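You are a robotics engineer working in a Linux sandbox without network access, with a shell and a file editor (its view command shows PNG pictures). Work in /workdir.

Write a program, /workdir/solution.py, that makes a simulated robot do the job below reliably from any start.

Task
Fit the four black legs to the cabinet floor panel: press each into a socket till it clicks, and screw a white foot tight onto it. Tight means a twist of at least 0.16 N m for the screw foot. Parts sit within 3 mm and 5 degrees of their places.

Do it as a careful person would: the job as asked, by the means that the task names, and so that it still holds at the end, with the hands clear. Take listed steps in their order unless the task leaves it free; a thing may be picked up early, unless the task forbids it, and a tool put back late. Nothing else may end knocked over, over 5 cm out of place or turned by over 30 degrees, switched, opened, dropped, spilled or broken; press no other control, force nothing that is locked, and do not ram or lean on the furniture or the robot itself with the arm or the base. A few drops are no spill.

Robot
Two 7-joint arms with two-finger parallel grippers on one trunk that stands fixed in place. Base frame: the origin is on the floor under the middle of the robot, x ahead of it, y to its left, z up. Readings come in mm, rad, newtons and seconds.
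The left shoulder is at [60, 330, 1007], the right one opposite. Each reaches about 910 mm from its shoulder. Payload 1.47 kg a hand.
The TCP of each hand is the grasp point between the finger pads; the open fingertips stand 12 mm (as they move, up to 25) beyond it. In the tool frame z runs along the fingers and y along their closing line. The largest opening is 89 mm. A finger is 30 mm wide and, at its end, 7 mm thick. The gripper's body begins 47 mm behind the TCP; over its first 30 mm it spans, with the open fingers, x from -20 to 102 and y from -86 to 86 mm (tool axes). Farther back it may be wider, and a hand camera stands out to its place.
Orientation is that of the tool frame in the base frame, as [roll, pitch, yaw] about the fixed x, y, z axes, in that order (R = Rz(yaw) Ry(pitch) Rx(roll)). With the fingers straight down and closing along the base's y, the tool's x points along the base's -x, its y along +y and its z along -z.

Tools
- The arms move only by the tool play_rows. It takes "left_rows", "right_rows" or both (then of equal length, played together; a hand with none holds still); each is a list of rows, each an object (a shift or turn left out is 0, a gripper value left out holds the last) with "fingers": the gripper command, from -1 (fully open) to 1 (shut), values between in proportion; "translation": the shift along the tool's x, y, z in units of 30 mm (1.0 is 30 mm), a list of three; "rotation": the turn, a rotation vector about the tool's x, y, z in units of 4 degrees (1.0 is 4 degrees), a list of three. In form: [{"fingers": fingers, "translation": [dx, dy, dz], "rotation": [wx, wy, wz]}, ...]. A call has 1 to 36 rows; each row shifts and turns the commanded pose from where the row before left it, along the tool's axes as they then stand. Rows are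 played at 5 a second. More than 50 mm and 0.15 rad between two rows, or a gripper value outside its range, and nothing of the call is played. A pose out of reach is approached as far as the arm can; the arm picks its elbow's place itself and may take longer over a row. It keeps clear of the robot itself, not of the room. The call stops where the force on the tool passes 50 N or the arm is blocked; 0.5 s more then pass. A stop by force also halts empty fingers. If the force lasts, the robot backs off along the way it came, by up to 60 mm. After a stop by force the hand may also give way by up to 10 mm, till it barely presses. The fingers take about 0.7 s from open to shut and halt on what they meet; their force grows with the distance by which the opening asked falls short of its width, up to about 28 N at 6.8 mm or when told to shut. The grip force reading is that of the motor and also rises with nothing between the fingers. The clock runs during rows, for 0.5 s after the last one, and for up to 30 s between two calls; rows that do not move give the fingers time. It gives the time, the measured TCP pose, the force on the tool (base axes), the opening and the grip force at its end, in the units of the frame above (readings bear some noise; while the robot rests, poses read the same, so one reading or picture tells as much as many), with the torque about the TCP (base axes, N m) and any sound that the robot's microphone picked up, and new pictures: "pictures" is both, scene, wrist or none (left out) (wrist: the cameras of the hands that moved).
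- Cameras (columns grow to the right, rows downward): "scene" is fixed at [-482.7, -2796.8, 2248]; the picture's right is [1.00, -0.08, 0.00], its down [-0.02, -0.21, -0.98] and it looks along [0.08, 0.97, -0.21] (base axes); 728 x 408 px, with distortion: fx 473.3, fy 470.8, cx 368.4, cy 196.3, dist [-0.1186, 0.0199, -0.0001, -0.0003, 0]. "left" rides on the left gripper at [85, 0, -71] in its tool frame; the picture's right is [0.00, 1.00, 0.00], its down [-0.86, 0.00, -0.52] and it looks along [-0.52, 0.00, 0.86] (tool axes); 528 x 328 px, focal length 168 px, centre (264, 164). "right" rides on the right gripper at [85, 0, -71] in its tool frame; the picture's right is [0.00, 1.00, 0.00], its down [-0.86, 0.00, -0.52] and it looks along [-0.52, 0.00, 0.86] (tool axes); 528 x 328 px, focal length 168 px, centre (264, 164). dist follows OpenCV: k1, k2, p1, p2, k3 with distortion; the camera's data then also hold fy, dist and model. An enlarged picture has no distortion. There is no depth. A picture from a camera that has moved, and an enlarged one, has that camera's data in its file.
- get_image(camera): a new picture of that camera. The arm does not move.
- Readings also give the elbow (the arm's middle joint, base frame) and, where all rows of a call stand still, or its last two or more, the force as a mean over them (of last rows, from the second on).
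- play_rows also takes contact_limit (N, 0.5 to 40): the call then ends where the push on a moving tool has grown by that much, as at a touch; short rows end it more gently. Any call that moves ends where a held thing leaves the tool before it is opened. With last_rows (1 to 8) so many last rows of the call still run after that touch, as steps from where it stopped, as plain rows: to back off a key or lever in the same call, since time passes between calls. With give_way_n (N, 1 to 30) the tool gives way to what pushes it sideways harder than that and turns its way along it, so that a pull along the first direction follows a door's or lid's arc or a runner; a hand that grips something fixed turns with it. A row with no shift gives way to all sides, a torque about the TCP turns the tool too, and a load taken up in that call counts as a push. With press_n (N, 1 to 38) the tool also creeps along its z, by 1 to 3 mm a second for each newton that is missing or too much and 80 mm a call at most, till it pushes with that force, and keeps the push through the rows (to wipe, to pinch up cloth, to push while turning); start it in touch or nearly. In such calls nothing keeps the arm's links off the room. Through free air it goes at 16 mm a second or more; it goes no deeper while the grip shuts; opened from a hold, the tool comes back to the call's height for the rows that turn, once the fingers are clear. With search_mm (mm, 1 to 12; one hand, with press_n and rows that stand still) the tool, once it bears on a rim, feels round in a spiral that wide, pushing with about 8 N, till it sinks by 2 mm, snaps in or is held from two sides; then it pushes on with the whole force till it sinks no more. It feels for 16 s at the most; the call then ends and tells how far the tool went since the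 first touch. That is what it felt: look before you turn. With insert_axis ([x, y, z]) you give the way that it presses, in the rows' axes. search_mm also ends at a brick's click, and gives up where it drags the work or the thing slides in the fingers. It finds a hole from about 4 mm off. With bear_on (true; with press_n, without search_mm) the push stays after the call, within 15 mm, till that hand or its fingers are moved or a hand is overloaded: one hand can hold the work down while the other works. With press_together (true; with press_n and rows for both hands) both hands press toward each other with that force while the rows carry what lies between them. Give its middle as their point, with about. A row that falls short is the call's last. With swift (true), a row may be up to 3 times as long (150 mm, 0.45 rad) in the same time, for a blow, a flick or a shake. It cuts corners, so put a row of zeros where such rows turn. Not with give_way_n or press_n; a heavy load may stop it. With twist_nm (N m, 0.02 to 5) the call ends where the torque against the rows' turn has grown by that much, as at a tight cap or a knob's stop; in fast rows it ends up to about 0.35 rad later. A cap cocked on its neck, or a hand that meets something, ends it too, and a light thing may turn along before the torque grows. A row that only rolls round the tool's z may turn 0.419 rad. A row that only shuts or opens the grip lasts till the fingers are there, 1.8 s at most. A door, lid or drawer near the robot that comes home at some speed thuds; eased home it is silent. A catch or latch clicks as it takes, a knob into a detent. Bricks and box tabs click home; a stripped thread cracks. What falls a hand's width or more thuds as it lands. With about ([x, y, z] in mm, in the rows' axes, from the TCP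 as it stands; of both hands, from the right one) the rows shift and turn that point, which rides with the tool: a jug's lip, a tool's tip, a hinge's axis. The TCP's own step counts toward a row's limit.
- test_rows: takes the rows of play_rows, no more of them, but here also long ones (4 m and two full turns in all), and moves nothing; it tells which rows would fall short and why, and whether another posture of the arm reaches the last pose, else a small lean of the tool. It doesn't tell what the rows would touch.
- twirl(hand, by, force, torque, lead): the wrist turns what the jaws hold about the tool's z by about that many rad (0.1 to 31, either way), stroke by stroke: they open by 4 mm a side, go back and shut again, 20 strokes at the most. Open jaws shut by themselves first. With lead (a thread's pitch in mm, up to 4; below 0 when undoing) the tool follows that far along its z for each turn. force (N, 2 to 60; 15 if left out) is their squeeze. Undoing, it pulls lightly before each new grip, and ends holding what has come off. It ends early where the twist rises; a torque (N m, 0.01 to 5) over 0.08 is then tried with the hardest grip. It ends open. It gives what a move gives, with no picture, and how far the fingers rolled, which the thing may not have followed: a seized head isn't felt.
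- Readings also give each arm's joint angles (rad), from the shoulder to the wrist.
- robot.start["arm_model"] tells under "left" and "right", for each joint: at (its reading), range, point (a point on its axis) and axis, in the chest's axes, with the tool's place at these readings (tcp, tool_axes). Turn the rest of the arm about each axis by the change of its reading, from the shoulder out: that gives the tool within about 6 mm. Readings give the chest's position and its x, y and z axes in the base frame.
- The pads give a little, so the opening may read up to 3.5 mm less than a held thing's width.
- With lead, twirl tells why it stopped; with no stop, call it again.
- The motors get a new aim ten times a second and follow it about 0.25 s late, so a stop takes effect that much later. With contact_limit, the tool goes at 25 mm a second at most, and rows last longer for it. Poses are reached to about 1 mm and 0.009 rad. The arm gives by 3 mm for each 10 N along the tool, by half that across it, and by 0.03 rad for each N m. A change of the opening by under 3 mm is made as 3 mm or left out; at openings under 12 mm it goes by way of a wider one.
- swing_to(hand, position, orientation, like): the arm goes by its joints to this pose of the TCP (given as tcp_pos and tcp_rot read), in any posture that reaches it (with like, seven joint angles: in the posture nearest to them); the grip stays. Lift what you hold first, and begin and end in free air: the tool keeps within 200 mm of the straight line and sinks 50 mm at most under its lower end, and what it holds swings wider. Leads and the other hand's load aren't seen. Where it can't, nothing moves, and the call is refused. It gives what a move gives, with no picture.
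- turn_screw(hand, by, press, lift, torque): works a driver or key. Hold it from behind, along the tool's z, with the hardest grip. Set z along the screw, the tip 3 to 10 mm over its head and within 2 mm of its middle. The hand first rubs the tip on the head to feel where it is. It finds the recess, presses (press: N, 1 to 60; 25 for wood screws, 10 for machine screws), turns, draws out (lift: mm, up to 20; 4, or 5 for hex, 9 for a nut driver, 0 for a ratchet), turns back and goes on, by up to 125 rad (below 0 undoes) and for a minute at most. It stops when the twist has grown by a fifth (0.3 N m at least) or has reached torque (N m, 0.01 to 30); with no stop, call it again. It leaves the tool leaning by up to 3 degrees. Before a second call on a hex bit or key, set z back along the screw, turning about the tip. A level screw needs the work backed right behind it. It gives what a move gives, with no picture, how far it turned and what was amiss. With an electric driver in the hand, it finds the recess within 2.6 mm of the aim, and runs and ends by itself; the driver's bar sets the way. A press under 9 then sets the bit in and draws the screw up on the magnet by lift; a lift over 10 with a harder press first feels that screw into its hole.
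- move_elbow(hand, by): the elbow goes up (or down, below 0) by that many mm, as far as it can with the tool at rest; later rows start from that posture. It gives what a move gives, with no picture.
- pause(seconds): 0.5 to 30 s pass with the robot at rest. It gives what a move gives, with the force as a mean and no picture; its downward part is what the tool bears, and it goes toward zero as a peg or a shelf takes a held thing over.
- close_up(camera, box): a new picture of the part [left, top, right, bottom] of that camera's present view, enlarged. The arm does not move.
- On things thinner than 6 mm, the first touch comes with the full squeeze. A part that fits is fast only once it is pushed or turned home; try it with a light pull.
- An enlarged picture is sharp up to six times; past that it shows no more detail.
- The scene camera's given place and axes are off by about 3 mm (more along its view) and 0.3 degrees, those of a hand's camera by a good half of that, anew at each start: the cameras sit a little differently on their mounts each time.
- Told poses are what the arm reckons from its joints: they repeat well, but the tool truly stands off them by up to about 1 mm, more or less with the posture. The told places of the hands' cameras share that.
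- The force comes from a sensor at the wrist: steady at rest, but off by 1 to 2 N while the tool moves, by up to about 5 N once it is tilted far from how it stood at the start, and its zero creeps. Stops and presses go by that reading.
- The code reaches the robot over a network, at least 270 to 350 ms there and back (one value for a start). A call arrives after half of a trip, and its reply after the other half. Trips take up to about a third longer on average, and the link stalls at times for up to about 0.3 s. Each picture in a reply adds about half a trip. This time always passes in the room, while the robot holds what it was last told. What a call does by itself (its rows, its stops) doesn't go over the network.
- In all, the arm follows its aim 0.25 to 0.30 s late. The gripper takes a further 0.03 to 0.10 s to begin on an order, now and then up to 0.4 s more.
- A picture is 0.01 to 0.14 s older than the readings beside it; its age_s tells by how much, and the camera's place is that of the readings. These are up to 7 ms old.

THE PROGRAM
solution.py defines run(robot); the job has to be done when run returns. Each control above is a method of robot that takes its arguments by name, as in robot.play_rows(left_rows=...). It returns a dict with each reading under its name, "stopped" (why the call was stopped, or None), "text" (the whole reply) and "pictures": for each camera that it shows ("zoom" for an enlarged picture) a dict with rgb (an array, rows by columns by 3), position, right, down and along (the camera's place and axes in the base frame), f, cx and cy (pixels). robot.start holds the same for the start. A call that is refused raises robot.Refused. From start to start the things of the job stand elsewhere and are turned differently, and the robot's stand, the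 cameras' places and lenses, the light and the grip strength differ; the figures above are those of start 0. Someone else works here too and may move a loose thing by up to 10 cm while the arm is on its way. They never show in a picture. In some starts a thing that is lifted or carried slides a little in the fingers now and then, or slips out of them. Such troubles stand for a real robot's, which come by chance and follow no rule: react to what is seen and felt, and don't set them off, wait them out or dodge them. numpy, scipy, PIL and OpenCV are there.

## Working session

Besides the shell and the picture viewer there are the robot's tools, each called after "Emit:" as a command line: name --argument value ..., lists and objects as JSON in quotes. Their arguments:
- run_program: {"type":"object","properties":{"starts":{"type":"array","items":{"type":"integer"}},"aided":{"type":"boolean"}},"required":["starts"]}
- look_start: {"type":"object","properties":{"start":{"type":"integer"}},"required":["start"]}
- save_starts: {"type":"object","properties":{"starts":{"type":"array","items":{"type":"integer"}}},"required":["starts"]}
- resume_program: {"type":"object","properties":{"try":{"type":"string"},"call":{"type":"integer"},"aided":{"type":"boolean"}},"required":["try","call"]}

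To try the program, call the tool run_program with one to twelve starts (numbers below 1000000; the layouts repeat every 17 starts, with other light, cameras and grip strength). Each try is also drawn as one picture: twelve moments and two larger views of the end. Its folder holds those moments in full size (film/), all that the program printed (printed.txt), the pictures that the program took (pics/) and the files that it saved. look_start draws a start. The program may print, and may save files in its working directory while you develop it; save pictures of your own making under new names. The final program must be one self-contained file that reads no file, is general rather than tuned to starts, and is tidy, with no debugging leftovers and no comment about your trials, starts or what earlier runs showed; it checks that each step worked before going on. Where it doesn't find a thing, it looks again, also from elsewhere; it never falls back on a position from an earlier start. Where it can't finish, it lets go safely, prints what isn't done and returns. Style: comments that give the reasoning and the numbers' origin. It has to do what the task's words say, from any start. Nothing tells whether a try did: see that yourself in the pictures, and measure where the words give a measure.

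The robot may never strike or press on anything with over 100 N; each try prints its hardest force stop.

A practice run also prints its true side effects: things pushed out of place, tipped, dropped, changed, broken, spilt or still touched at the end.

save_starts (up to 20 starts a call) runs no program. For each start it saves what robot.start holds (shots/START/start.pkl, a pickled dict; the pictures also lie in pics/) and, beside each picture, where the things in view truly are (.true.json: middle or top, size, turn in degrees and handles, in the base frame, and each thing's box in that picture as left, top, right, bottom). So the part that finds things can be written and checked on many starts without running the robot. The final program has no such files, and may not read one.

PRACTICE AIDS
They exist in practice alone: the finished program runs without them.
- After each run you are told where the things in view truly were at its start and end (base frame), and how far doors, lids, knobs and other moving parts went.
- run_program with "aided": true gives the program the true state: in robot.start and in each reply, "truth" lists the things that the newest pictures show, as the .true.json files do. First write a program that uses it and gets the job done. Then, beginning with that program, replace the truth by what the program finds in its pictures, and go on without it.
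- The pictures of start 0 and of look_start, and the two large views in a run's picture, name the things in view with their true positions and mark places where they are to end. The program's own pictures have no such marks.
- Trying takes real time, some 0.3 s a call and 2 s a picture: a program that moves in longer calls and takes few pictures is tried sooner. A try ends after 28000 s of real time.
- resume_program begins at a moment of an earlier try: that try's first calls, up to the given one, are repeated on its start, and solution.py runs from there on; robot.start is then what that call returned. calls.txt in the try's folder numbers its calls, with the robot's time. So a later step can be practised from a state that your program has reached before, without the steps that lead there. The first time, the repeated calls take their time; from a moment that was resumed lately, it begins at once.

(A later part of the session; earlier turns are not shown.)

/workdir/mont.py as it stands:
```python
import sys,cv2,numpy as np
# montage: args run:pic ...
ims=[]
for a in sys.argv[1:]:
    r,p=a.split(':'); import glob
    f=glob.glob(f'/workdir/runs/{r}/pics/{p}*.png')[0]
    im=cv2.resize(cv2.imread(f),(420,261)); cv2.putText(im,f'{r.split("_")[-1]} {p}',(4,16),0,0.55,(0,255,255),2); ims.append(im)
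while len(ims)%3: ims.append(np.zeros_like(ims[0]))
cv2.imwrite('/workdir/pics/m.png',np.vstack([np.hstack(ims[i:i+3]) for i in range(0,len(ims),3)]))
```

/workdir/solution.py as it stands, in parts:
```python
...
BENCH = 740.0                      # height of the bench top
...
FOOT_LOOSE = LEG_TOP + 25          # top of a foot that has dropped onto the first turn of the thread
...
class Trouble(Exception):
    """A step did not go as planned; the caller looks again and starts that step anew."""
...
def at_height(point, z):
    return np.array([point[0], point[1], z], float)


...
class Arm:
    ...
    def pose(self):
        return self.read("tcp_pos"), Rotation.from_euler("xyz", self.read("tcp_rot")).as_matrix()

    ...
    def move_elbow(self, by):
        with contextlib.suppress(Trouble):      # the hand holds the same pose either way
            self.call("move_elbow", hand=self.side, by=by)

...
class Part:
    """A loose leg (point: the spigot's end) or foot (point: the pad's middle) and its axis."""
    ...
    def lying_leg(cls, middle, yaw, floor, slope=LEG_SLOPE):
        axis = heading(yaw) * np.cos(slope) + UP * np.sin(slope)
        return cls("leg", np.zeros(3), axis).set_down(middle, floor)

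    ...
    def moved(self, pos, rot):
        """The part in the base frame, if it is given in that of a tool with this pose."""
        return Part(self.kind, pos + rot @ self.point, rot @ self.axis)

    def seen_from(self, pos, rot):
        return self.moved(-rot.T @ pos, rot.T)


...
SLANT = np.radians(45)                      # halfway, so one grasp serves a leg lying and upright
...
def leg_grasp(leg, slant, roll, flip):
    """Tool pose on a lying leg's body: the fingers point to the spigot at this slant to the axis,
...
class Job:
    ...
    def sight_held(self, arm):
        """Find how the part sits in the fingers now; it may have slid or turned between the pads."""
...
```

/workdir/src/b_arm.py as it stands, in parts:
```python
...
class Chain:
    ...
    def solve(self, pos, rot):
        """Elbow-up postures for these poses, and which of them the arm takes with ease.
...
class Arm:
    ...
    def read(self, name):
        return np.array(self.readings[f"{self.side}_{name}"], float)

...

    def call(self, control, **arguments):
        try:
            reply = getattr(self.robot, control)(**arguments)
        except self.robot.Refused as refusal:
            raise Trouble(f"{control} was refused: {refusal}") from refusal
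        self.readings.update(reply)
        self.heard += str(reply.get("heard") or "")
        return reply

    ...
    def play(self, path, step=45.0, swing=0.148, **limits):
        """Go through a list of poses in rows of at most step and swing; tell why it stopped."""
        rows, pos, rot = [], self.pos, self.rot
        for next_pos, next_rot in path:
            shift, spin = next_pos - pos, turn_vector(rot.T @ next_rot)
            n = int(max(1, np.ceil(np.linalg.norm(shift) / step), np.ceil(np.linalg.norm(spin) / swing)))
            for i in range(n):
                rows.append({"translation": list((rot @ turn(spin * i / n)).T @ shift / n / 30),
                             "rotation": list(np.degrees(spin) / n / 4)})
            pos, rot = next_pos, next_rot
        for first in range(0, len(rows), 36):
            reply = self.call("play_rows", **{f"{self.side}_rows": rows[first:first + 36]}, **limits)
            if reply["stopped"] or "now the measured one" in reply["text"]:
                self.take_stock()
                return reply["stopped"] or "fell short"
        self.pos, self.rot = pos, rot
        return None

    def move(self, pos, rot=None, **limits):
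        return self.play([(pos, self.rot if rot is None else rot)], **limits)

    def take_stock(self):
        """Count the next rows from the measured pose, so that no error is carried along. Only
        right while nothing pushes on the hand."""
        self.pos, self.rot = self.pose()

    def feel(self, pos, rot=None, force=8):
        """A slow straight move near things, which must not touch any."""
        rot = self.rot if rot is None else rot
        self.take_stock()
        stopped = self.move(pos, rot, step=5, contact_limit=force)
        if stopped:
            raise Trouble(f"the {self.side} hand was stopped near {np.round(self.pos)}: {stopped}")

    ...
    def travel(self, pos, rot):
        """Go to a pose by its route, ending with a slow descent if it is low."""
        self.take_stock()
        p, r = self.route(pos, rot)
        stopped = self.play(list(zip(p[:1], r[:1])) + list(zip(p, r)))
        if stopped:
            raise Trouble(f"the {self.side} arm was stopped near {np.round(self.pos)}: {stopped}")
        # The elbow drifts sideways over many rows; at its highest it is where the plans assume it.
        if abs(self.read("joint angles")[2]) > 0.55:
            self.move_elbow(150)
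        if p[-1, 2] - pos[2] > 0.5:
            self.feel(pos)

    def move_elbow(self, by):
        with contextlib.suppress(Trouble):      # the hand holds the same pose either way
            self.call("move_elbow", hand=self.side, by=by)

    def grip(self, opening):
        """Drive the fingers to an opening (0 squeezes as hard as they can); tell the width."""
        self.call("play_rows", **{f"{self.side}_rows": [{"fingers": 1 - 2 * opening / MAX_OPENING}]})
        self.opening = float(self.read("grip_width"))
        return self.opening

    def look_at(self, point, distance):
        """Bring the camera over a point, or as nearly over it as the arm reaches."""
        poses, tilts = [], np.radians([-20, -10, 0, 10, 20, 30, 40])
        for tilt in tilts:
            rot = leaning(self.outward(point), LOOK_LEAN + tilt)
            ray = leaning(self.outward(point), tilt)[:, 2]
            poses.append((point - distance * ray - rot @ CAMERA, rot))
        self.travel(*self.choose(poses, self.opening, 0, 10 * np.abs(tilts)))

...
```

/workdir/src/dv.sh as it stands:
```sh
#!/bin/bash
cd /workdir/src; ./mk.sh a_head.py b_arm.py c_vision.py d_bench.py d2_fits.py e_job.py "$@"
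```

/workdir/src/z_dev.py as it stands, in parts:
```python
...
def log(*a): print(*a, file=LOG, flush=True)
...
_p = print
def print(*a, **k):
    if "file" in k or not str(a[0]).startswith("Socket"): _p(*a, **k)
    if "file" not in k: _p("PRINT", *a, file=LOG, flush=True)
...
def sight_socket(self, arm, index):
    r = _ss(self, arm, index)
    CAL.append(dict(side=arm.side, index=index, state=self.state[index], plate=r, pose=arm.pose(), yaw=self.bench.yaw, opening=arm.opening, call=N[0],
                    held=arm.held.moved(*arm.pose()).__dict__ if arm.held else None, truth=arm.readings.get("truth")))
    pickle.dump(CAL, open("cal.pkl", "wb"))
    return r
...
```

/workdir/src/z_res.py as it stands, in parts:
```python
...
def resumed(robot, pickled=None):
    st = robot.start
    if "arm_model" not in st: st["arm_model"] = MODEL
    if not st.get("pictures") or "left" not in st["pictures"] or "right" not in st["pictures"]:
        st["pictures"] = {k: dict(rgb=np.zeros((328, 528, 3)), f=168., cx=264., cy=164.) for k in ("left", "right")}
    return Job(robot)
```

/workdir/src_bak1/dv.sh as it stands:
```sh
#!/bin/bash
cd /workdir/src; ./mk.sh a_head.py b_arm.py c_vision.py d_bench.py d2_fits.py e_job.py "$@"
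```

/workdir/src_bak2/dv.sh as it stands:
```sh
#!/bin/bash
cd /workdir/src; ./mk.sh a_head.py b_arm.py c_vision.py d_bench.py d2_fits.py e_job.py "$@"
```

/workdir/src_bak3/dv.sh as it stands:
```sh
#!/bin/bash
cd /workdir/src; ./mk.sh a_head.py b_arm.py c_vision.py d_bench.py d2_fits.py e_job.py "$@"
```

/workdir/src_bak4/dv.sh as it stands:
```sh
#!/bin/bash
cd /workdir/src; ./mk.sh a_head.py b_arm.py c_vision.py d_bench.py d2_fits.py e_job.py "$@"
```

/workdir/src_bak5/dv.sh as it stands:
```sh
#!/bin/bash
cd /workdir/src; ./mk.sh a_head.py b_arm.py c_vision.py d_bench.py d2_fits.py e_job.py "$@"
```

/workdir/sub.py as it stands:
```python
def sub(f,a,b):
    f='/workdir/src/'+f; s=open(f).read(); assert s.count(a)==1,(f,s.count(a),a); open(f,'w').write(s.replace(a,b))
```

View /workdir/runs/039_start112/film.png

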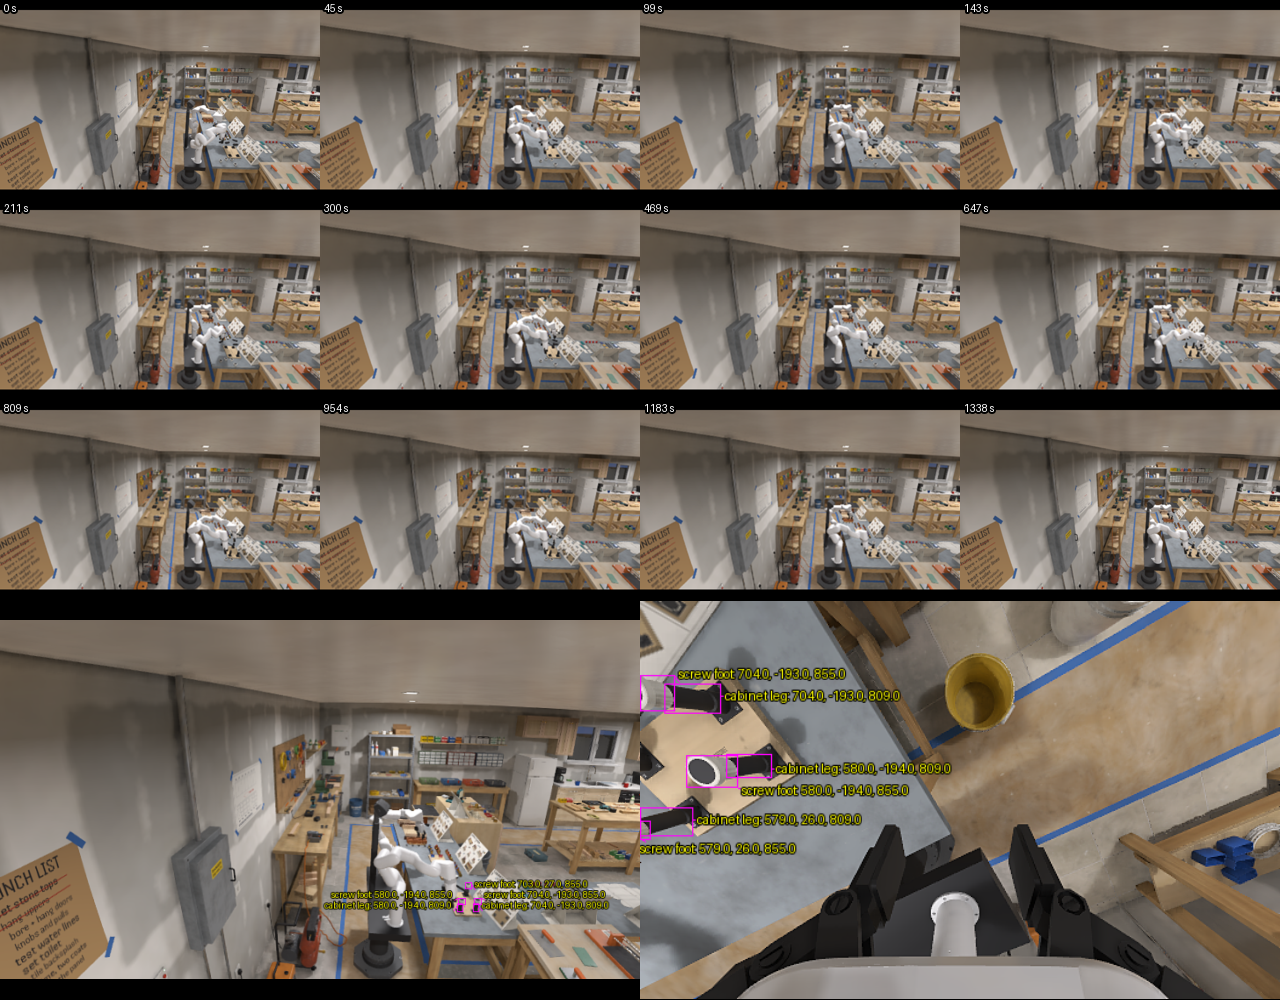

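```bash
cd /workdir; python mont.py 039_start113:276 039_start113:284 039_start113:285 039_start113:245 039_start113:300 039_start113:301 039_start113:373 039_start113:381 039_start113:382; sed -n 238,296p runs/039_start113/calls.txt | sed 's/play_rows/p/' | tr '\n' ';'
```

```text
238 490.4 s p;239 492.2 s p;240 493.4 s p;241 494.7 s p;242 500.7 s p;243 501.9 s move_elbow;244 502.3 s close_up;245 503.0 s close_up;246 504.4 s p;247 505.4 s p;248 508.5 s p;249 509.6 s p;250 510.8 s p;251 511.9 s p;252 515.0 s p;253 516.1 s p;254 517.2 s p;255 518.3 s p;256 521.2 s p;257 522.5 s p;258 523.9 s p;259 524.2 s close_up;260 524.9 s close_up;261 526.2 s p;262 527.3 s p;263 530.2 s p;264 531.3 s p;265 532.6 s p;266 533.8 s p;267 536.7 s p;268 537.8 s p;269 539.2 s p;270 540.2 s p;271 543.1 s p;272 544.3 s p;273 545.4 s p;274 546.5 s p;275 549.5 s p;276 550.7 s p;277 552.0 s p;278 559.7 s p;279 561.6 s move_elbow;280 564.5 s p;281 565.8 s p;282 567.1 s p;283 568.8 s p;284 576.5 s p;285 578.8 s p;286 579.2 s get_image;287 582.5 s p;288 582.9 s get_image;289 585.8 s p;290 586.1 s get_image;291 590.2 s p;292 590.7 s get_image;293 593.6 s p;294 593.9 s get_image;295 596.8 s p;296 597.1 s get_image;
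```

View /workdir/pics/m.png

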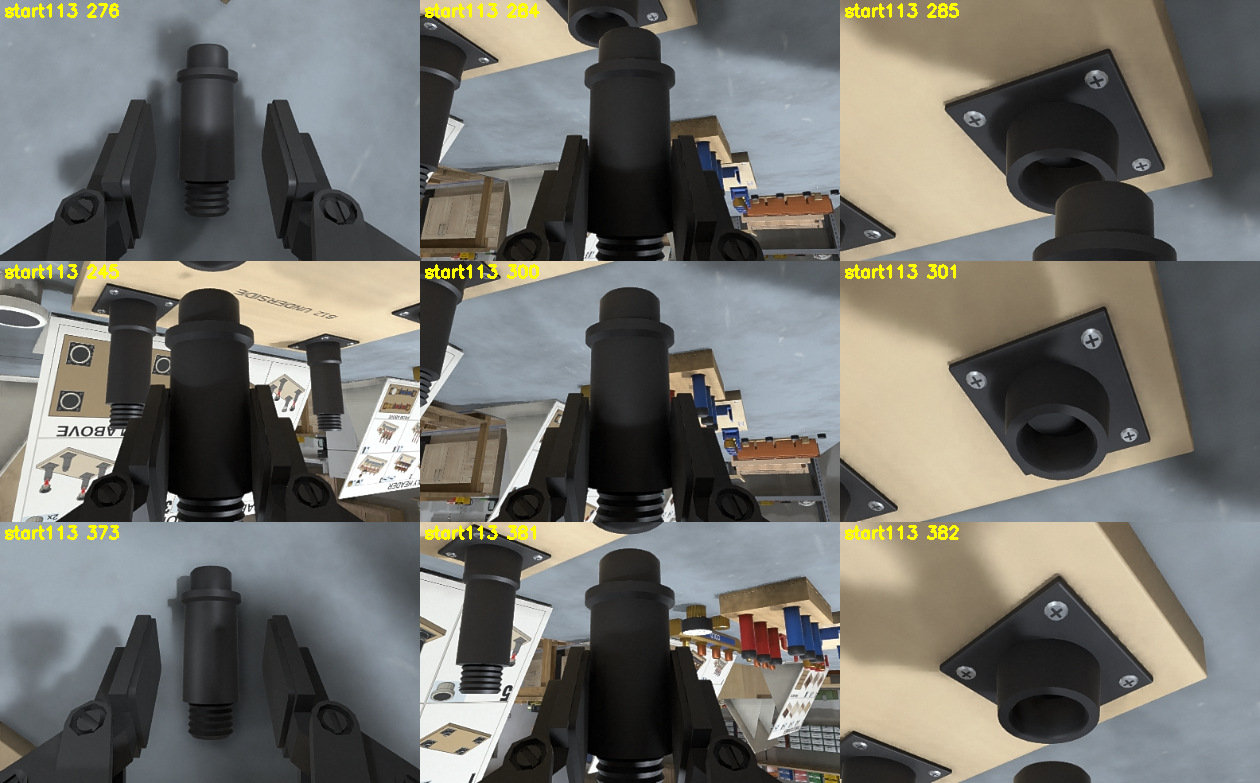

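```bash
cd /workdir; cp solution.py solution_039.py; cat src/z_res.py; cat src/x1.py; sed -n 228,238p runs/039_start113/calls.txt | tr '\n' ';'
```

```text
MODEL = {'left': {'at': [0.70529, -0.19181, -0.22532, 2.02441, -0.04503, 1.30359, -2.64679], 'range': [[-3.05433, 3.05433], [-2.02458, 2.05949], [-3.05433, 3.05433], [-0.05236, 3.15905], [-3.05433, 3.05433], [-1.65806, 3.10669], [-3.05433, 3.05433]], 'point': [[60.0, 330.0, 0.0], [60.0, 330.0, 0.0], [17.5, 366.2, 287.6], [63.3, 342.6, 297.4], [373.6, 178.7, 282.0], [373.6, 178.7, 282.0], [440.5, 142.6, 185.0]], 'axis': [[0.0, 0.0, -1.0], [0.6483, 0.7614, 0.0], [0.1451, -0.1235, -0.9817], [0.4649, 0.8843, -0.0426], [-0.8487, 0.4588, 0.2631], [0.4758, 0.8795, 0.0009], [-0.0012, -0.0004, 1.0]], 'slides': [False, False, False, False, False, False, False], 'tcp': [440.7, 142.7, 35.2], 'tool_axes': [[-1.0, 0.001, -0.0012], [0.001, 1.0, 0.0004], [0.0012, 0.0004, -1.0]]}, 'right': {'at': [1.39173, -0.599, -0.8327, 2.18882, -0.43703, 1.4029, -2.40786], 'range': [[-3.05433, 3.05433], [-2.02458, 2.05949], [-3.05433, 3.05433], [-0.05236, 3.15905], [-3.05433, 3.05433], [-1.65806, 3.10669], [-3.05433, 3.05433]], 'point': [[60.0, -330.0, 0.0], [60.0, -330.0, 0.0], [30.6, -492.6, 242.0], [74.0, -470.8, 261.9], [355.5, -261.2, 273.1], [355.5, -261.2, 273.1], [411.8, -210.5, 175.9]], 'axis': [[0.0, 0.0, 1.0], [-0.984, 0.1781, 0.0], [-0.1004, -0.5548, 0.8259], [-0.5533, 0.721, 0.4171], [0.7321, 0.6598, -0.1693], [-0.6695, 0.7428, 0.0], [-0.0017, -0.0016, -1.0]], 'slides': [False, False, False, False, False, False, False], 'tcp': [411.6, -210.7, 26.1], 'tool_axes': [[-1.0, 0.0002, 0.0017], [0.0002, 1.0, -0.0016], [-0.0017, -0.0016, -1.0]]}}
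def resumed(robot, pickled=None):
    st = robot.start
    if "arm_model" not in st: st["arm_model"] = MODEL
    if not st.get("pictures") or "left" not in st["pictures"] or "right" not in st["pictures"]:
        st["pictures"] = {k: dict(rgb=np.zeros((328, 528, 3)), f=168., cx=264., cy=164.) for k in ("left", "right")}
    return Job(robot)
def run(robot):
    job = resumed(robot)
    five = robot.start["t"] != 0 and STATE
    for i in range(4): job.reach(i, STATE[i])
    job.surveys = 1
    for arm, e in zip(job.arms, ERR): arm.camera_error = np.array(e)
    for arm in job.arms: arm.grip(61); arm.feel(arm.pos + 60 * UP)
    job.work(); job.finish()
228 468.1 s play_rows;229 469.9 s play_rows;230 472.1 s move_elbow;231 476.6 s play_rows;232 478.3 s play_rows;233 482.4 s play_rows;234 484.3 s move_elbow;235 486.0 s play_rows;236 486.3 s close_up;237 487.7 s play_rows;238 490.4 s play_rows;
```

```bash
cd /workdir; cat src/x3.py; src/dv.sh z_dev.py x3.py; python -m py_compile solution.py
```

```text
def work(self):
    for index in range(4):
        self.advance(index, CLICKED)
Job.work = work
```

Emit:
run_program --starts '[113]' --aided true

```text
start 113: the program ran to its end; ended at 424 s after 211 calls; force stops 0; side effects: none; picture: runs/040_start113/film.png
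truly, at the start (base frame, mm): cabinet leg middle [444.0, 107.0, 757.0], turned -171.0 degrees; cabinet leg middle [439.0, 322.0, 757.0], turned -28.0 degrees; cabinet leg middle [624.0, 200.0, 757.0], turned 35.0 degrees; cabinet leg middle [498.0, 197.0, 757.0], turned 129.0 degrees; screw foot middle [751.0, -228.0, 756.0], turned 90.0 degrees; screw foot middle [659.0, -278.0, 756.0], turned 87.0 degrees; screw foot middle [558.0, -259.0, 756.0], turned 125.0 degrees; screw foot middle [837.0, -288.0, 756.0], turned -84.0 degrees; blue pipe stub middle [580.0, 345.0, 780.0], turned -90.0 degrees; red pipe stub middle [630.0, 345.0, 780.0], turned -90.0 degrees; blue pipe stub middle [580.0, 395.0, 780.0], turned -90.0 degrees; red pipe stub middle [630.0, 395.0, 780.0], turned -90.0 degrees; cabinet floor panel middle [645.0, -35.0, 759.0], turned -90.0 degrees; pipe block middle [605.0, 395.0, 752.0], turned -90.0 degrees; blue pipe stub middle [580.0, 445.0, 780.0], turned -90.0 degrees
truly, at the end (base frame, mm): cabinet leg middle [708.0, -144.0, 809.0], turned -80.0 degrees; cabinet leg middle [584.0, -144.0, 809.0], turned -120.0 degrees; cabinet leg middle [708.0, 76.0, 809.0], turned 66.0 degrees; cabinet leg middle [584.0, 76.0, 809.0], turned -133.0 degrees; screw foot middle [751.0, -228.0, 756.0], turned 90.0 degrees; screw foot middle [659.0, -278.0, 756.0], turned 87.0 degrees; screw foot middle [558.0, -259.0, 756.0], turned 125.0 degrees; screw foot middle [837.0, -288.0, 756.0], turned -84.0 degrees; blue pipe stub middle [580.0, 445.0, 780.0], turned -90.0 degrees; blue pipe stub middle [580.0, 395.0, 780.0], turned -90.0 degrees; red pipe stub middle [630.0, 445.0, 780.0], turned -90.0 degrees; blue pipe stub middle [580.0, 345.0, 780.0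], turned -90.0 degrees; red pipe stub middle [630.0, 395.0, 780.0], turned -90.0 degrees; pipe block middle [605.0, 395.0, 752.0], turned -90.0 degrees; red pipe stub middle [630.0, 345.0, 780.0], turned -90.0 degrees
Not done: socket 1 has a leg without a foot.
Not done: socket 2 has a leg without a foot.
Not done: socket 3 has a leg without a foot.
Not done: socket 4 has a leg without a foot.
calls 211 cpu 14
```

```bash
cd /workdir; cat > src/x4.py <<'EOF'
def run(robot):
    job = resumed(robot); arm = job.arms[0]
    job.bench.middle, job.bench.yaw = np.array([645.5, -36.0]), 0.0
    leg = Part.lying_leg(np.array([500, 200, 757.0]), 0, BENCH)
    arm.held = leg.seen_from(*leg_grasp(leg, SLANT, 0, 1))
    g = arm.held.moved(*arm.pose()); log("guess", g.point, g.middle, np.round(g.axis, 3).tolist())
    job.sight_held(arm)
    g = arm.held.moved(*arm.pose()); log("seen", g.point, g.middle, np.round(g.axis, 3).tolist())
    log([t for t in arm.readings["truth"] if t["name"] == "cabinet leg" and t["centre"][2] > 815])
    log("plate", job.sight_socket(arm, 3))
EOF
src/dv.sh z_dev.py z_res.py x4.py; python -m py_compile solution.py
```

```text
(no output)
```

Emit:
resume_program --try "039_start113" --call 243 --aided true

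```text
start 113: the program ran to its end; ended at 503 s after 2 calls; force stops 0; side effects: wj leg3 is still touched; picture: runs/041_start113/film.png
truly, at the start (base frame, mm): cabinet leg middle [444.0, 107.0, 757.0], turned -171.0 degrees; cabinet leg middle [439.0, 322.0, 757.0], turned -28.0 degrees; cabinet leg middle [624.0, 200.0, 757.0], turned 35.0 degrees; cabinet leg middle [498.0, 197.0, 757.0], turned 129.0 degrees; screw foot middle [751.0, -228.0, 756.0], turned 90.0 degrees; screw foot middle [659.0, -278.0, 756.0], turned 87.0 degrees; screw foot middle [558.0, -259.0, 756.0], turned 125.0 degrees; screw foot middle [837.0, -288.0, 756.0], turned -84.0 degrees; blue pipe stub middle [580.0, 345.0, 780.0], turned -90.0 degrees; red pipe stub middle [630.0, 345.0, 780.0], turned -90.0 degrees; blue pipe stub middle [580.0, 395.0, 780.0], turned -90.0 degrees; red pipe stub middle [630.0, 395.0, 780.0], turned -90.0 degrees; cabinet floor panel middle [645.0, -35.0, 759.0], turned -90.0 degrees; pipe block middle [605.0, 395.0, 752.0], turned -90.0 degrees; blue pipe stub middle [580.0, 445.0, 780.0], turned -90.0 degrees
truly, at the end (base frame, mm): cabinet leg middle [707.0, -145.0, 809.0], turned -115.0 degrees; cabinet leg middle [583.0, -145.0, 809.0], turned -164.0 degrees; cabinet leg middle [707.0, 75.0, 809.0], turned 66.0 degrees; cabinet leg middle [565.0, 64.0, 848.0], turned -124.0 degrees; screw foot middle [751.0, -228.0, 756.0], turned 90.0 degrees; screw foot middle [659.0, -278.0, 756.0], turned 87.0 degrees; screw foot middle [558.0, -259.0, 756.0], turned 125.0 degrees; screw foot middle [837.0, -288.0, 756.0], turned -84.0 degrees; cabinet floor panel middle [645.0, -35.0, 759.0], turned -90.0 degrees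; blue pipe stub middle [580.0, 345.0, 780.0], turned -90.0 degrees; red pipe stub middle [630.0, 345.0, 780.0], turned -90.0 degrees; pressure gauge middle [700.0, 355.0, 757.0], turned -90.0 degrees; blue pipe stub middle [580.0, 395.0, 780.0], turned -90.0 degrees; cabinet leg leaflet middle [918.0, 3.0, 873.0], turned -94.0 degrees; red pipe stub middle [630.0, 395.0, 780.0], turned -90.0 degrees; pipe block middle [605.0, 395.0, 752.0], turned -90.0 degrees
```

```bash
cd /workdir; grep -v "truth:" runs/041_start113/log.txt | cut -c1-420; cp runs/041_start113/fit001.png pics/m.png
```

```text
guess [560.1  54.  805.8] [563.5  60.9 852.1] [0.071, 0.147, 0.987]
  1 t0 l sight_held/close_up close_up  p[559.6  50.6 873.5] lean36 az248 F[-0.1  0.1 -0.2] Tz0.01 w31.3 q[-1.6 -1.7  2.1 -0.7]  
      fit#1 sight_held change[0.12, -0.29, 5.15, 0.01, 0.0] share 0.85 mid[562.9  59.4 822.6]
seen [561.4  56.1 801.6] [564.8  63.5 847.9] [0.072, 0.158, 0.985]
[{'name': 'cabinet leg', 'centre': [565.0, 64.0, 848.0], 'size': [37.0, 37.0, 94.0], 'yaw': -124.0, 'tilt': 10, 'foot_top_z': [798.0, 897.0]}]
  2 t0 l sight_socket/fit_socket/close_up close_up  p[559.6  50.6 873.5] lean36 az248 F[-0.1  0.1 -0.2] Tz0.01 w31.3 q[-1.6 -1.7  2.1 -0.7]  
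      fit#2 sight_socket/sight_socket/fit_socket change[1.05, 0.7, -0.73, -0.0] share 1.00 mid[583.5  75.2 767.7]
plate [583.5  75.2 760.3]
```

View /workdir/pics/m.png

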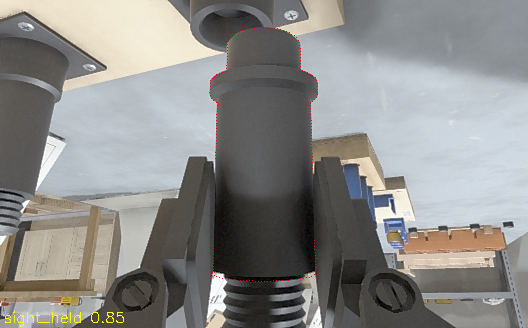

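```bash
cd /workdir; cat > src/x5.py <<'EOF'
def run(robot):
    st = robot.start
    print("\n".join(l for l in st["text"].split("\n") if not l.startswith(("right_", "truth", "chest")))[:900])
    for i in range(2):
        r = robot.move_elbow(hand="left", by=150)
        print("\n".join(l for l in r["text"].split("\n") if not l.startswith(("right_", "truth", "chest", "left_force", "left_torque", "left_grip")))[:700])
EOF
src/dv.sh x5.py; python -m py_compile solution.py
```

```text
(no output)
```

Emit:
resume_program --try "039_start113" --call 242

```text
start 113: the program ran to its end; ended at 503 s after 2 calls; force stops 0; side effects: wj leg3 is still touched; picture: runs/042_start113/film.png
truly, at the start (base frame, mm): cabinet leg middle [444.0, 107.0, 757.0], turned -171.0 degrees; cabinet leg middle [439.0, 322.0, 757.0], turned -28.0 degrees; cabinet leg middle [624.0, 200.0, 757.0], turned 35.0 degrees; cabinet leg middle [498.0, 197.0, 757.0], turned 129.0 degrees; screw foot middle [751.0, -228.0, 756.0], turned 90.0 degrees; screw foot middle [659.0, -278.0, 756.0], turned 87.0 degrees; screw foot middle [558.0, -259.0, 756.0], turned 125.0 degrees; screw foot middle [837.0, -288.0, 756.0], turned -84.0 degrees; blue pipe stub middle [580.0, 345.0, 780.0], turned -90.0 degrees; red pipe stub middle [630.0, 345.0, 780.0], turned -90.0 degrees; blue pipe stub middle [580.0, 395.0, 780.0], turned -90.0 degrees; red pipe stub middle [630.0, 395.0, 780.0], turned -90.0 degrees; cabinet floor panel middle [645.0, -35.0, 759.0], turned -90.0 degrees; pipe block middle [605.0, 395.0, 752.0], turned -90.0 degrees; blue pipe stub middle [580.0, 445.0, 780.0], turned -90.0 degrees
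truly, at the end (base frame, mm): cabinet leg middle [707.0, -145.0, 809.0], turned -115.0 degrees; cabinet leg middle [583.0, -145.0, 809.0], turned -164.0 degrees; cabinet leg middle [707.0, 75.0, 809.0], turned 66.0 degrees; cabinet leg middle [565.0, 64.0, 848.0], turned -124.0 degrees; screw foot middle [751.0, -228.0, 756.0], turned 90.0 degrees; screw foot middle [659.0, -278.0, 756.0], turned 87.0 degrees; screw foot middle [558.0, -259.0, 756.0], turned 125.0 degrees; screw foot middle [837.0, -288.0, 756.0], turned -84.0 degrees; cabinet floor panel middle [645.0, -35.0, 759.0], turned -90.0 degrees; blue pipe stub middle [580.0, 345.0, 780.0], turned -90.0 degrees; red pipe stub middle [630.0, 345.0, 780.0], turned -90.0 degrees; pressure gauge middle [700.0, 355.0, 757.0], turned -90.0 degrees; blue pipe stub middle [580.0, 395.0, 780.0], turned -90.0 degrees; cabinet leg leaflet middle [918.0, 3.0, 873.0], turned -94.0 degrees; red pipe stub middle [630.0, 395.0, 780.0], turned -90.0 degrees; pipe block middle [605.0, 395.0, 752.0], turned -90.0 degrees
t: 500.7
left_tcp_pos: [560.5, 49.5, 873.6]
left_tcp_rot: [3.131, 0.623, -1.955]
left_force: [-0.6, -0.6, -0.7]
left_torque: [0.06, -0.08, 0.0]
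left_grip_width: 31.3
left_grip_force: 28.2
left_joint angles: [3.063, -1.33, -1.557, 1.463, -1.698, 2.129, -0.674]
left_elbow: [348.1, 300.0, 1077.0]
left hand out of reach, approached as far as the arm can: row 22 (row 22: joint 1 at its end (1 is at the shoulder); short by 5.0 mm and 0.052 rad)
left joints allow a turn about the tool's z of: [2.269, -3.665]
t: 501.9
left_tcp_pos: [559.6, 50.6, 873.5]
left_tcp_rot: [3.128, 0.622, -1.96]
left_joint angles: [3.058, -1.307, -1.58, 1.468, -1.67, 2.108, -0.672]
left_elbow: [346.0, 301.0, 1083.0]
left hand out of reach, approached as far as the arm can: row 1
t: 503.1
left_tcp_pos: [559.5, 50.5, 873.4]
left_tcp_rot: [3.128, 0.622, -1.96]
left_joint angles: [3.058, -1.309, -1.58, 1.468, -1.67, 2.108, -0.672]
left_elbow: [346.0, 301.0, 1083.0]
left hand out of reach, approached as far as the arm can: row 1
```

```bash
cd /workdir; cat > src/x5.py <<'EOF'
def run(robot):
    st = robot.start
    print("\n".join(l for l in st["text"].split("\n") if l.startswith(("left_joint", "left_tcp", "left_elbow", "left hand")))[:900])
    for i in range(2):
        r = robot.move_elbow(hand="left", by=150)
        print("\n".join(l for l in r["text"].split("\n") if l.startswith(("left_joint", "left_elbow", "left hand")))[:700])
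EOF
src/dv.sh x5.py; python - <<'EOF'
import glob,re,numpy as np,collections
c=collections.defaultdict(list); n=0
for f in sorted(glob.glob('/workdir/runs/03[0-8]*/log.txt'))+sorted(glob.glob('/workdir/runs/02[5-9]*/log.txt'))+sorted(glob.glob('/workdir/runs/040*/log.txt')):
    n+=1
    for l in open(f):
        m=re.search(r"(\S+) move_elbow \{'by': 150\} p(\[.*?\]).* q\[(.*?)\]",l)
        if m:
            q=[float(x) for x in m.group(3).replace('-',' -').split()]
            c[m.group(1)].append(abs(q[0]))
            if abs(q[0])>1.25: print(f.split('/')[-2],l.split()[0],m.group(1),m.group(2),q)
print(n)
for k,v in c.items(): print(k,len(v),np.percentile(v,[50,90,100]))
EOF
```

```text
032_start11 207 pick/travel/move_elbow [480.6 225.  827.8] [-1.3, 1.7, 0.8, -2.2]
028_start11 85 pick/travel/move_elbow [493.9 222.4 828.2] [-2.0, 1.5, 0.5, -2.2]
029_start11 123 pick/travel/move_elbow [492.5 221.4 852.1] [-1.6, 1.5, 0.5, -2.1]
029_start11 137 park/travel/move_elbow [ 379.9  520.2 1079.7] [-2.9, 0.2, 1.2, -0.2]
029_start11 148 survey/travel/move_elbow [ 386.5  305.4 1039.9] [-3.0, 0.1, 1.1, -0.0]
029_start11 151 survey/travel/move_elbow [ 682.5  305.7 1042. ] [-2.5, -0.3, 1.1, 0.2]
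040_start113 175 pick/travel/move_elbow [489.7 220.8 849.2] [-1.6, 1.4, 0.5, -2.1]
040_start113 184 set_on/travel/move_elbow [575.8  59.1 870.2] [-1.6, -1.9, 2.2, -0.8]
040_start113 192 press_leg/travel/move_elbow [575.3  62.5 888.4] [-1.6, -1.8, 2.2, -0.8]
040_start113 207 advance/press_leg/move_elbow [591.   68.6 909.2] [-1.6, -1.2, 1.2, 0.6]
26
park/travel/move_elbow 127 [0.3 0.4 2.9]
look_at/travel/move_elbow 7 [0.6  0.64 0.7 ]
pick/travel/move_elbow 48 [0.4  0.96 2.  ]
advance/press_leg/move_elbow 67 [0.4 0.7 1.6]
set_on/travel/move_elbow 28 [0.4 0.6 1.6]
put_down/travel/move_elbow 9 [0.4 0.5 0.5]
press_leg/travel/move_elbow 4 [0.55 1.33 1.6 ]
survey/travel/move_elbow 15 [0.6  1.82 3.  ]
screw_foot/travel/move_elbow 1 [0.6 0.6 0.6]
review/travel/move_elbow 2 [0.6 0.6 0.6]
calibrate/travel/move_elbow 2 [0.4 0.4 0.4]
place/travel/move_elbow 2 [0.45 0.49 0.5 ]
```

Emit:
resume_program --try "039_start113" --call 233

```text
start 113: the program ran to its end; ended at 486 s after 2 calls; force stops 0; side effects: none; picture: runs/043_start113/film.png
truly, at the start (base frame, mm): cabinet leg middle [444.0, 107.0, 757.0], turned -171.0 degrees; cabinet leg middle [439.0, 322.0, 757.0], turned -28.0 degrees; cabinet leg middle [624.0, 200.0, 757.0], turned 35.0 degrees; cabinet leg middle [498.0, 197.0, 757.0], turned 129.0 degrees; screw foot middle [751.0, -228.0, 756.0], turned 90.0 degrees; screw foot middle [659.0, -278.0, 756.0], turned 87.0 degrees; screw foot middle [558.0, -259.0, 756.0], turned 125.0 degrees; screw foot middle [837.0, -288.0, 756.0], turned -84.0 degrees; blue pipe stub middle [580.0, 345.0, 780.0], turned -90.0 degrees; red pipe stub middle [630.0, 345.0, 780.0], turned -90.0 degrees; blue pipe stub middle [580.0, 395.0, 780.0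], turned -90.0 degrees; red pipe stub middle [630.0, 395.0, 780.0], turned -90.0 degrees; cabinet floor panel middle [645.0, -35.0, 759.0], turned -90.0 degrees; pipe block middle [605.0, 395.0, 752.0], turned -90.0 degrees; blue pipe stub middle [580.0, 445.0, 780.0], turned -90.0 degrees
truly, at the end (base frame, mm): cabinet leg middle [707.0, -145.0, 809.0], turned -115.0 degrees; cabinet leg middle [583.0, -145.0, 809.0], turned -164.0 degrees; cabinet leg middle [707.0, 75.0, 809.0], turned 66.0 degrees; cabinet leg middle [498.0, 197.0, 757.0], turned 129.0 degrees; screw foot middle [751.0, -228.0, 756.0], turned 90.0 degrees; screw foot middle [659.0, -278.0, 756.0], turned 87.0 degrees; screw foot middle [558.0, -259.0, 756.0], turned 125.0 degrees; screw foot middle [837.0, -288.0, 756.0], turned -84.0 degrees; blue pipe stub middle [580.0, 345.0, 780.0], turned -90.0 degrees; red pipe stub middle [630.0, 345.0, 780.0], turned -90.0 degrees; blue pipe stub middle [580.0, 395.0, 780.0], turned -90.0 degrees; pipe block middle [605.0, 395.0, 752.0], turned -90.0 degrees; red pipe stub middle [630.0, 395.0, 780.0], turned -90.0 degrees; blue pipe stub middle [580.0, 445.0, 780.0], turned -90.0 degrees; pressure gauge middle [700.0, 355.0, 757.0], turned -90.0 degrees; red pipe stub middle [630.0, 445.0, 780.0], turned -90.0 degrees
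left_tcp_pos: [488.8, 220.6, 847.4]
left_tcp_rot: [2.93, -0.822, -0.749]
left_joint angles: [1.621, -0.7, -1.562, 2.667, 0.716, 0.065, -1.648]
left_elbow: [122.1, 516.0, 1231.0]
left_joint angles: [1.758, -0.117, -1.71, 2.56, 1.482, 0.576, -2.142]
left_elbow: [119.0, 361.0, 1297.0]
left hand out of reach, approached as far as the arm can: row 1
left_joint angles: [1.756, -0.119, -1.709, 2.559, 1.478, 0.574, -2.138]
left_elbow: [119.1, 361.9, 1296.8]
left hand out of reach, approached as far as the arm can: row 1
```

```bash
cd /workdir; python - <<'EOF'
from sub import sub
sub('b_arm.py', '''            self.move_elbow(150)
        if p[-1, 2] - pos[2] > 0.5:
            self.feel(pos)
''', '''            self.move_elbow(150)
        if abs(self.read("joint angles")[2]) > 1.1:
            self.unwind()
        if np.linalg.norm(self.pose()[0] - p[-1]) > 10:
            raise Trouble(f"the {self.side} arm has fallen short of {np.round(p[-1])}")
        if p[-1, 2] - pos[2] > 0.5:
            self.feel(pos)

    def unwind(self):
        """With the upper arm upright, joints 1 and 3 share an axis and can wind up against each
        other; past a quarter turn, reaching out would drive joint 1 to its end. A swing by the
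        joints undoes that. It may sink by 50 mm, so it is made 160 mm over the highest foot."""
        pos, rot = self.pos, self.rot
        high = at_height(pos, max(pos[2], FOOT_LOOSE + 160))
        self.move(high)
        with contextlib.suppress(Trouble):      # if refused, it is tried again at the next place
            self.call("swing_to", hand=self.side, position=list(high),
                      orientation=list(Rotation.from_matrix(rot).as_euler("xyz")),
                      like=list(self.chain.solve(high[None], rot[None])[0][0]))
        self.take_stock()
        self.play([(high, rot), (pos, rot)], step=25)
''')
EOF
cat > src/x6.py <<'EOF'
def run(robot):
    job = resumed(robot); arm = job.arms[0]
    _p("before", np.round(arm.read("joint angles"), 2).tolist(), arm.pose()[0])
    c = arm.call
    def call(control, **a):
        r = c(control, **a); _p(control, r.get("t"), np.round(arm.read("joint angles"), 2).tolist(), arm.pose()[0], r["stopped"], [l[:150] for l in r["text"].split("\n") if l.startswith("left hand")]); return r
    arm.call = call
    arm.unwind()
EOF
src/dv.sh z_dev.py z_res.py x6.py; python -m py_compile solution.py
```

```text
(no output)
```

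Emit:
resume_program --try "039_start113" --call 234

```text
start 113: the program ran to its end; ended at 493 s after 3 calls; force stops 0; side effects: none; picture: runs/044_start113/film.png
truly, at the start (base frame, mm): cabinet leg middle [444.0, 107.0, 757.0], turned -171.0 degrees; cabinet leg middle [439.0, 322.0, 757.0], turned -28.0 degrees; cabinet leg middle [624.0, 200.0, 757.0], turned 35.0 degrees; cabinet leg middle [498.0, 197.0, 757.0], turned 129.0 degrees; screw foot middle [751.0, -228.0, 756.0], turned 90.0 degrees; screw foot middle [659.0, -278.0, 756.0], turned 87.0 degrees; screw foot middle [558.0, -259.0, 756.0], turned 125.0 degrees; screw foot middle [837.0, -288.0, 756.0], turned -84.0 degrees; blue pipe stub middle [580.0, 345.0, 780.0], turned -90.0 degrees; red pipe stub middle [630.0, 345.0, 780.0], turned -90.0 degrees; blue pipe stub middle [580.0, 395.0, 780.0], turned -90.0 degrees; red pipe stub middle [630.0, 395.0, 780.0], turned -90.0 degrees; cabinet floor panel middle [645.0, -35.0, 759.0], turned -90.0 degrees; pipe block middle [605.0, 395.0, 752.0], turned -90.0 degrees; blue pipe stub middle [580.0, 445.0, 780.0], turned -90.0 degrees
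truly, at the end (base frame, mm): cabinet leg middle [707.0, -145.0, 809.0], turned -115.0 degrees; cabinet leg middle [583.0, -145.0, 809.0], turned -164.0 degrees; cabinet leg middle [707.0, 75.0, 809.0], turned 66.0 degrees; cabinet leg middle [498.0, 197.0, 757.0], turned 129.0 degrees; screw foot middle [751.0, -228.0, 756.0], turned 90.0 degrees; screw foot middle [659.0, -278.0, 756.0], turned 87.0 degrees; screw foot middle [558.0, -259.0, 756.0], turned 125.0 degrees; screw foot middle [837.0, -288.0, 756.0], turned -84.0 degrees; blue pipe stub middle [580.0, 345.0, 780.0], turned -90.0 degrees; red pipe stub middle [630.0, 345.0, 780.0], turned -90.0 degrees; blue pipe stub middle [580.0, 395.0, 780.0], turned -90.0 degrees; pipe block middle [605.0, 395.0, 752.0], turned -90.0 degrees; red pipe stub middle [630.0, 395.0, 780.0], turned -90.0 degrees; blue pipe stub middle [580.0, 445.0, 780.0], turned -90.0 degrees; pressure gauge middle [700.0, 355.0, 757.0], turned -90.0 degrees; red pipe stub middle [630.0, 445.0, 780.0], turned -90.0 degrees
before [1.78, -0.1, -1.73, 2.56, 1.49, 0.59, -2.14] [489.5 220.  848.3]
play_rows 486.3 [2.06, 0.65, -2.33, 2.41, 1.34, 1.37, -1.63] [ 488.6  220.3 1040.7] None []
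swing_to 490.1 [-0.02, -0.41, -0.0, 2.45, 0.99, 0.89, -1.45] [ 489.2  219.9 1041.1] None []
play_rows 492.8 [0.07, 0.02, -0.03, 2.56, 1.53, 0.68, -2.14] [489.8 220.2 847.9] None []
```

Emit:
resume_program --try "039_start113" --call 243

```text
start 113: the program ran to its end; ended at 505 s after 3 calls; force stops 0; side effects: wj leg3 is still touched; picture: runs/045_start113/film.png
truly, at the start (base frame, mm): cabinet leg middle [444.0, 107.0, 757.0], turned -171.0 degrees; cabinet leg middle [439.0, 322.0, 757.0], turned -28.0 degrees; cabinet leg middle [624.0, 200.0, 757.0], turned 35.0 degrees; cabinet leg middle [498.0, 197.0, 757.0], turned 129.0 degrees; screw foot middle [751.0, -228.0, 756.0], turned 90.0 degrees; screw foot middle [659.0, -278.0, 756.0], turned 87.0 degrees; screw foot middle [558.0, -259.0, 756.0], turned 125.0 degrees; screw foot middle [837.0, -288.0, 756.0], turned -84.0 degrees; blue pipe stub middle [580.0, 345.0, 780.0], turned -90.0 degrees; red pipe stub middle [630.0, 345.0, 780.0], turned -90.0 degrees; blue pipe stub middle [580.0, 395.0, 780.0], turned -90.0 degrees; red pipe stub middle [630.0, 395.0, 780.0], turned -90.0 degrees; cabinet floor panel middle [645.0, -35.0, 759.0], turned -90.0 degrees; pipe block middle [605.0, 395.0, 752.0], turned -90.0 degrees; blue pipe stub middle [580.0, 445.0, 780.0], turned -90.0 degrees
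truly, at the end (base frame, mm): cabinet leg middle [707.0, -145.0, 809.0], turned -115.0 degrees; cabinet leg middle [583.0, -145.0, 809.0], turned -164.0 degrees; cabinet leg middle [707.0, 75.0, 809.0], turned 66.0 degrees; cabinet leg middle [565.0, 66.0, 875.0], turned -124.0 degrees; screw foot middle [751.0, -228.0, 756.0], turned 90.0 degrees; screw foot middle [659.0, -278.0, 756.0], turned 87.0 degrees; screw foot middle [558.0, -259.0, 756.0], turned 125.0 degrees; screw foot middle [837.0, -288.0, 756.0], turned -84.0 degrees; cabinet floor panel middle [645.0, -35.0, 759.0], turned -90.0 degrees; blue pipe stub middle [580.0, 345.0, 780.0], turned -90.0 degrees; red pipe stub middle [630.0, 345.0, 780.0], turned -90.0 degrees; pressure gauge middle [700.0, 355.0, 757.0], turned -90.0 degrees; cabinet leg leaflet middle [918.0, 3.0, 873.0], turned -94.0 degrees; blue pipe stub middle [580.0, 395.0, 780.0], turned -90.0 degrees; red pipe stub middle [630.0, 395.0, 780.0], turned -90.0 degrees; pipe block middle [605.0, 395.0, 752.0], turned -90.0 degrees
before [3.06, -1.31, -1.58, 1.47, -1.67, 2.11, -0.67] [559.6  50.6 873.5]
play_rows 503.0 [3.06, -1.26, -1.6, 1.45, -1.62, 2.1, -0.68] [560.5  51.9 886.6] None ['left hand out of reach, approached as far as the arm can: row 1 (row 1: joint 1 at its end (1 is at the shoulder); short by 29.0 mm and 0.0 rad)']
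play_rows 504.6 [3.06, -1.22, -1.6, 1.45, -1.59, 2.09, -0.69] [560.1  52.8 900.6] None ['left hand out of reach, approached as far as the arm can: row 1 (row 1: joint 1 at its end (1 is at the shoulder); short by 8.0 mm and 0.0 rad)']
```

```bash
cd /workdir; python - <<'EOF'
from sub import sub
sub('b_arm.py', '''        self.move(high)
        with contextlib.suppress(Trouble):      # if refused, it is tried again at the next place
            self.call("swing_to", hand=self.side, position=list(high),
                      orientation=list(Rotation.from_matrix(rot).as_euler("xyz")),
                      like=list(self.chain.solve(high[None], rot[None])[0][0]))
        self.take_stock()
        self.play([(high, rot), (pos, rot)], step=25)
''', '''        self.move(high)
        if self.is_at(high):
            with contextlib.suppress(Trouble):      # if refused, it is tried again at the next place
                self.call("swing_to", hand=self.side, position=list(high),
                          orientation=list(Rotation.from_matrix(rot).as_euler("xyz")),
                          like=list(self.chain.solve(high[None], rot[None])[0][0]))
        self.take_stock()
        self.move(pos, rot, step=25)
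''')
sub('b_arm.py', '''        if np.linalg.norm(self.pose()[0] - p[-1]) > 10:
''', '''        if not self.is_at(p[-1]):
''')
sub('b_arm.py', '''    def call(self, control, **arguments):
''', '''    def is_at(self, pos):
        """Whether the hand has arrived, give or take half of what a route keeps clear."""
        return np.linalg.norm(self.pose()[0] - pos) < 10

    def call(self, control, **arguments):
''')
EOF
python - <<'EOF'
import glob,re,numpy as np
sh=[35*np.array([np.cos(2.4*k),np.sin(2.4*k)]) for k in range(1,14)]; out={}
for f in sorted(glob.glob('/workdir/runs/03[2-8]*/log.txt'))+glob.glob('/workdir/runs/040*/log.txt'):
    for l in open(f):
        m=re.search(r"survey/picture get_image  p\[(.*?)\] lean(\d+)",l)
        if m and int(m.group(2))<6:
            p=np.array([float(x) for x in m.group(1).replace('-',' -').split()])
            e,k=min((np.linalg.norm(p-np.r_[np.array([315,y])+s,1059]),k+1) for y in (105,-105,340,-340) for k,s in enumerate(sh))
            out.setdefault(k,[]).append(e)
print({k:(len(v),round(max(v),1)) for k,v in sorted(out.items())})
EOF
src/dv.sh z_dev.py; python -m py_compile solution.py
```

```text
{}
```

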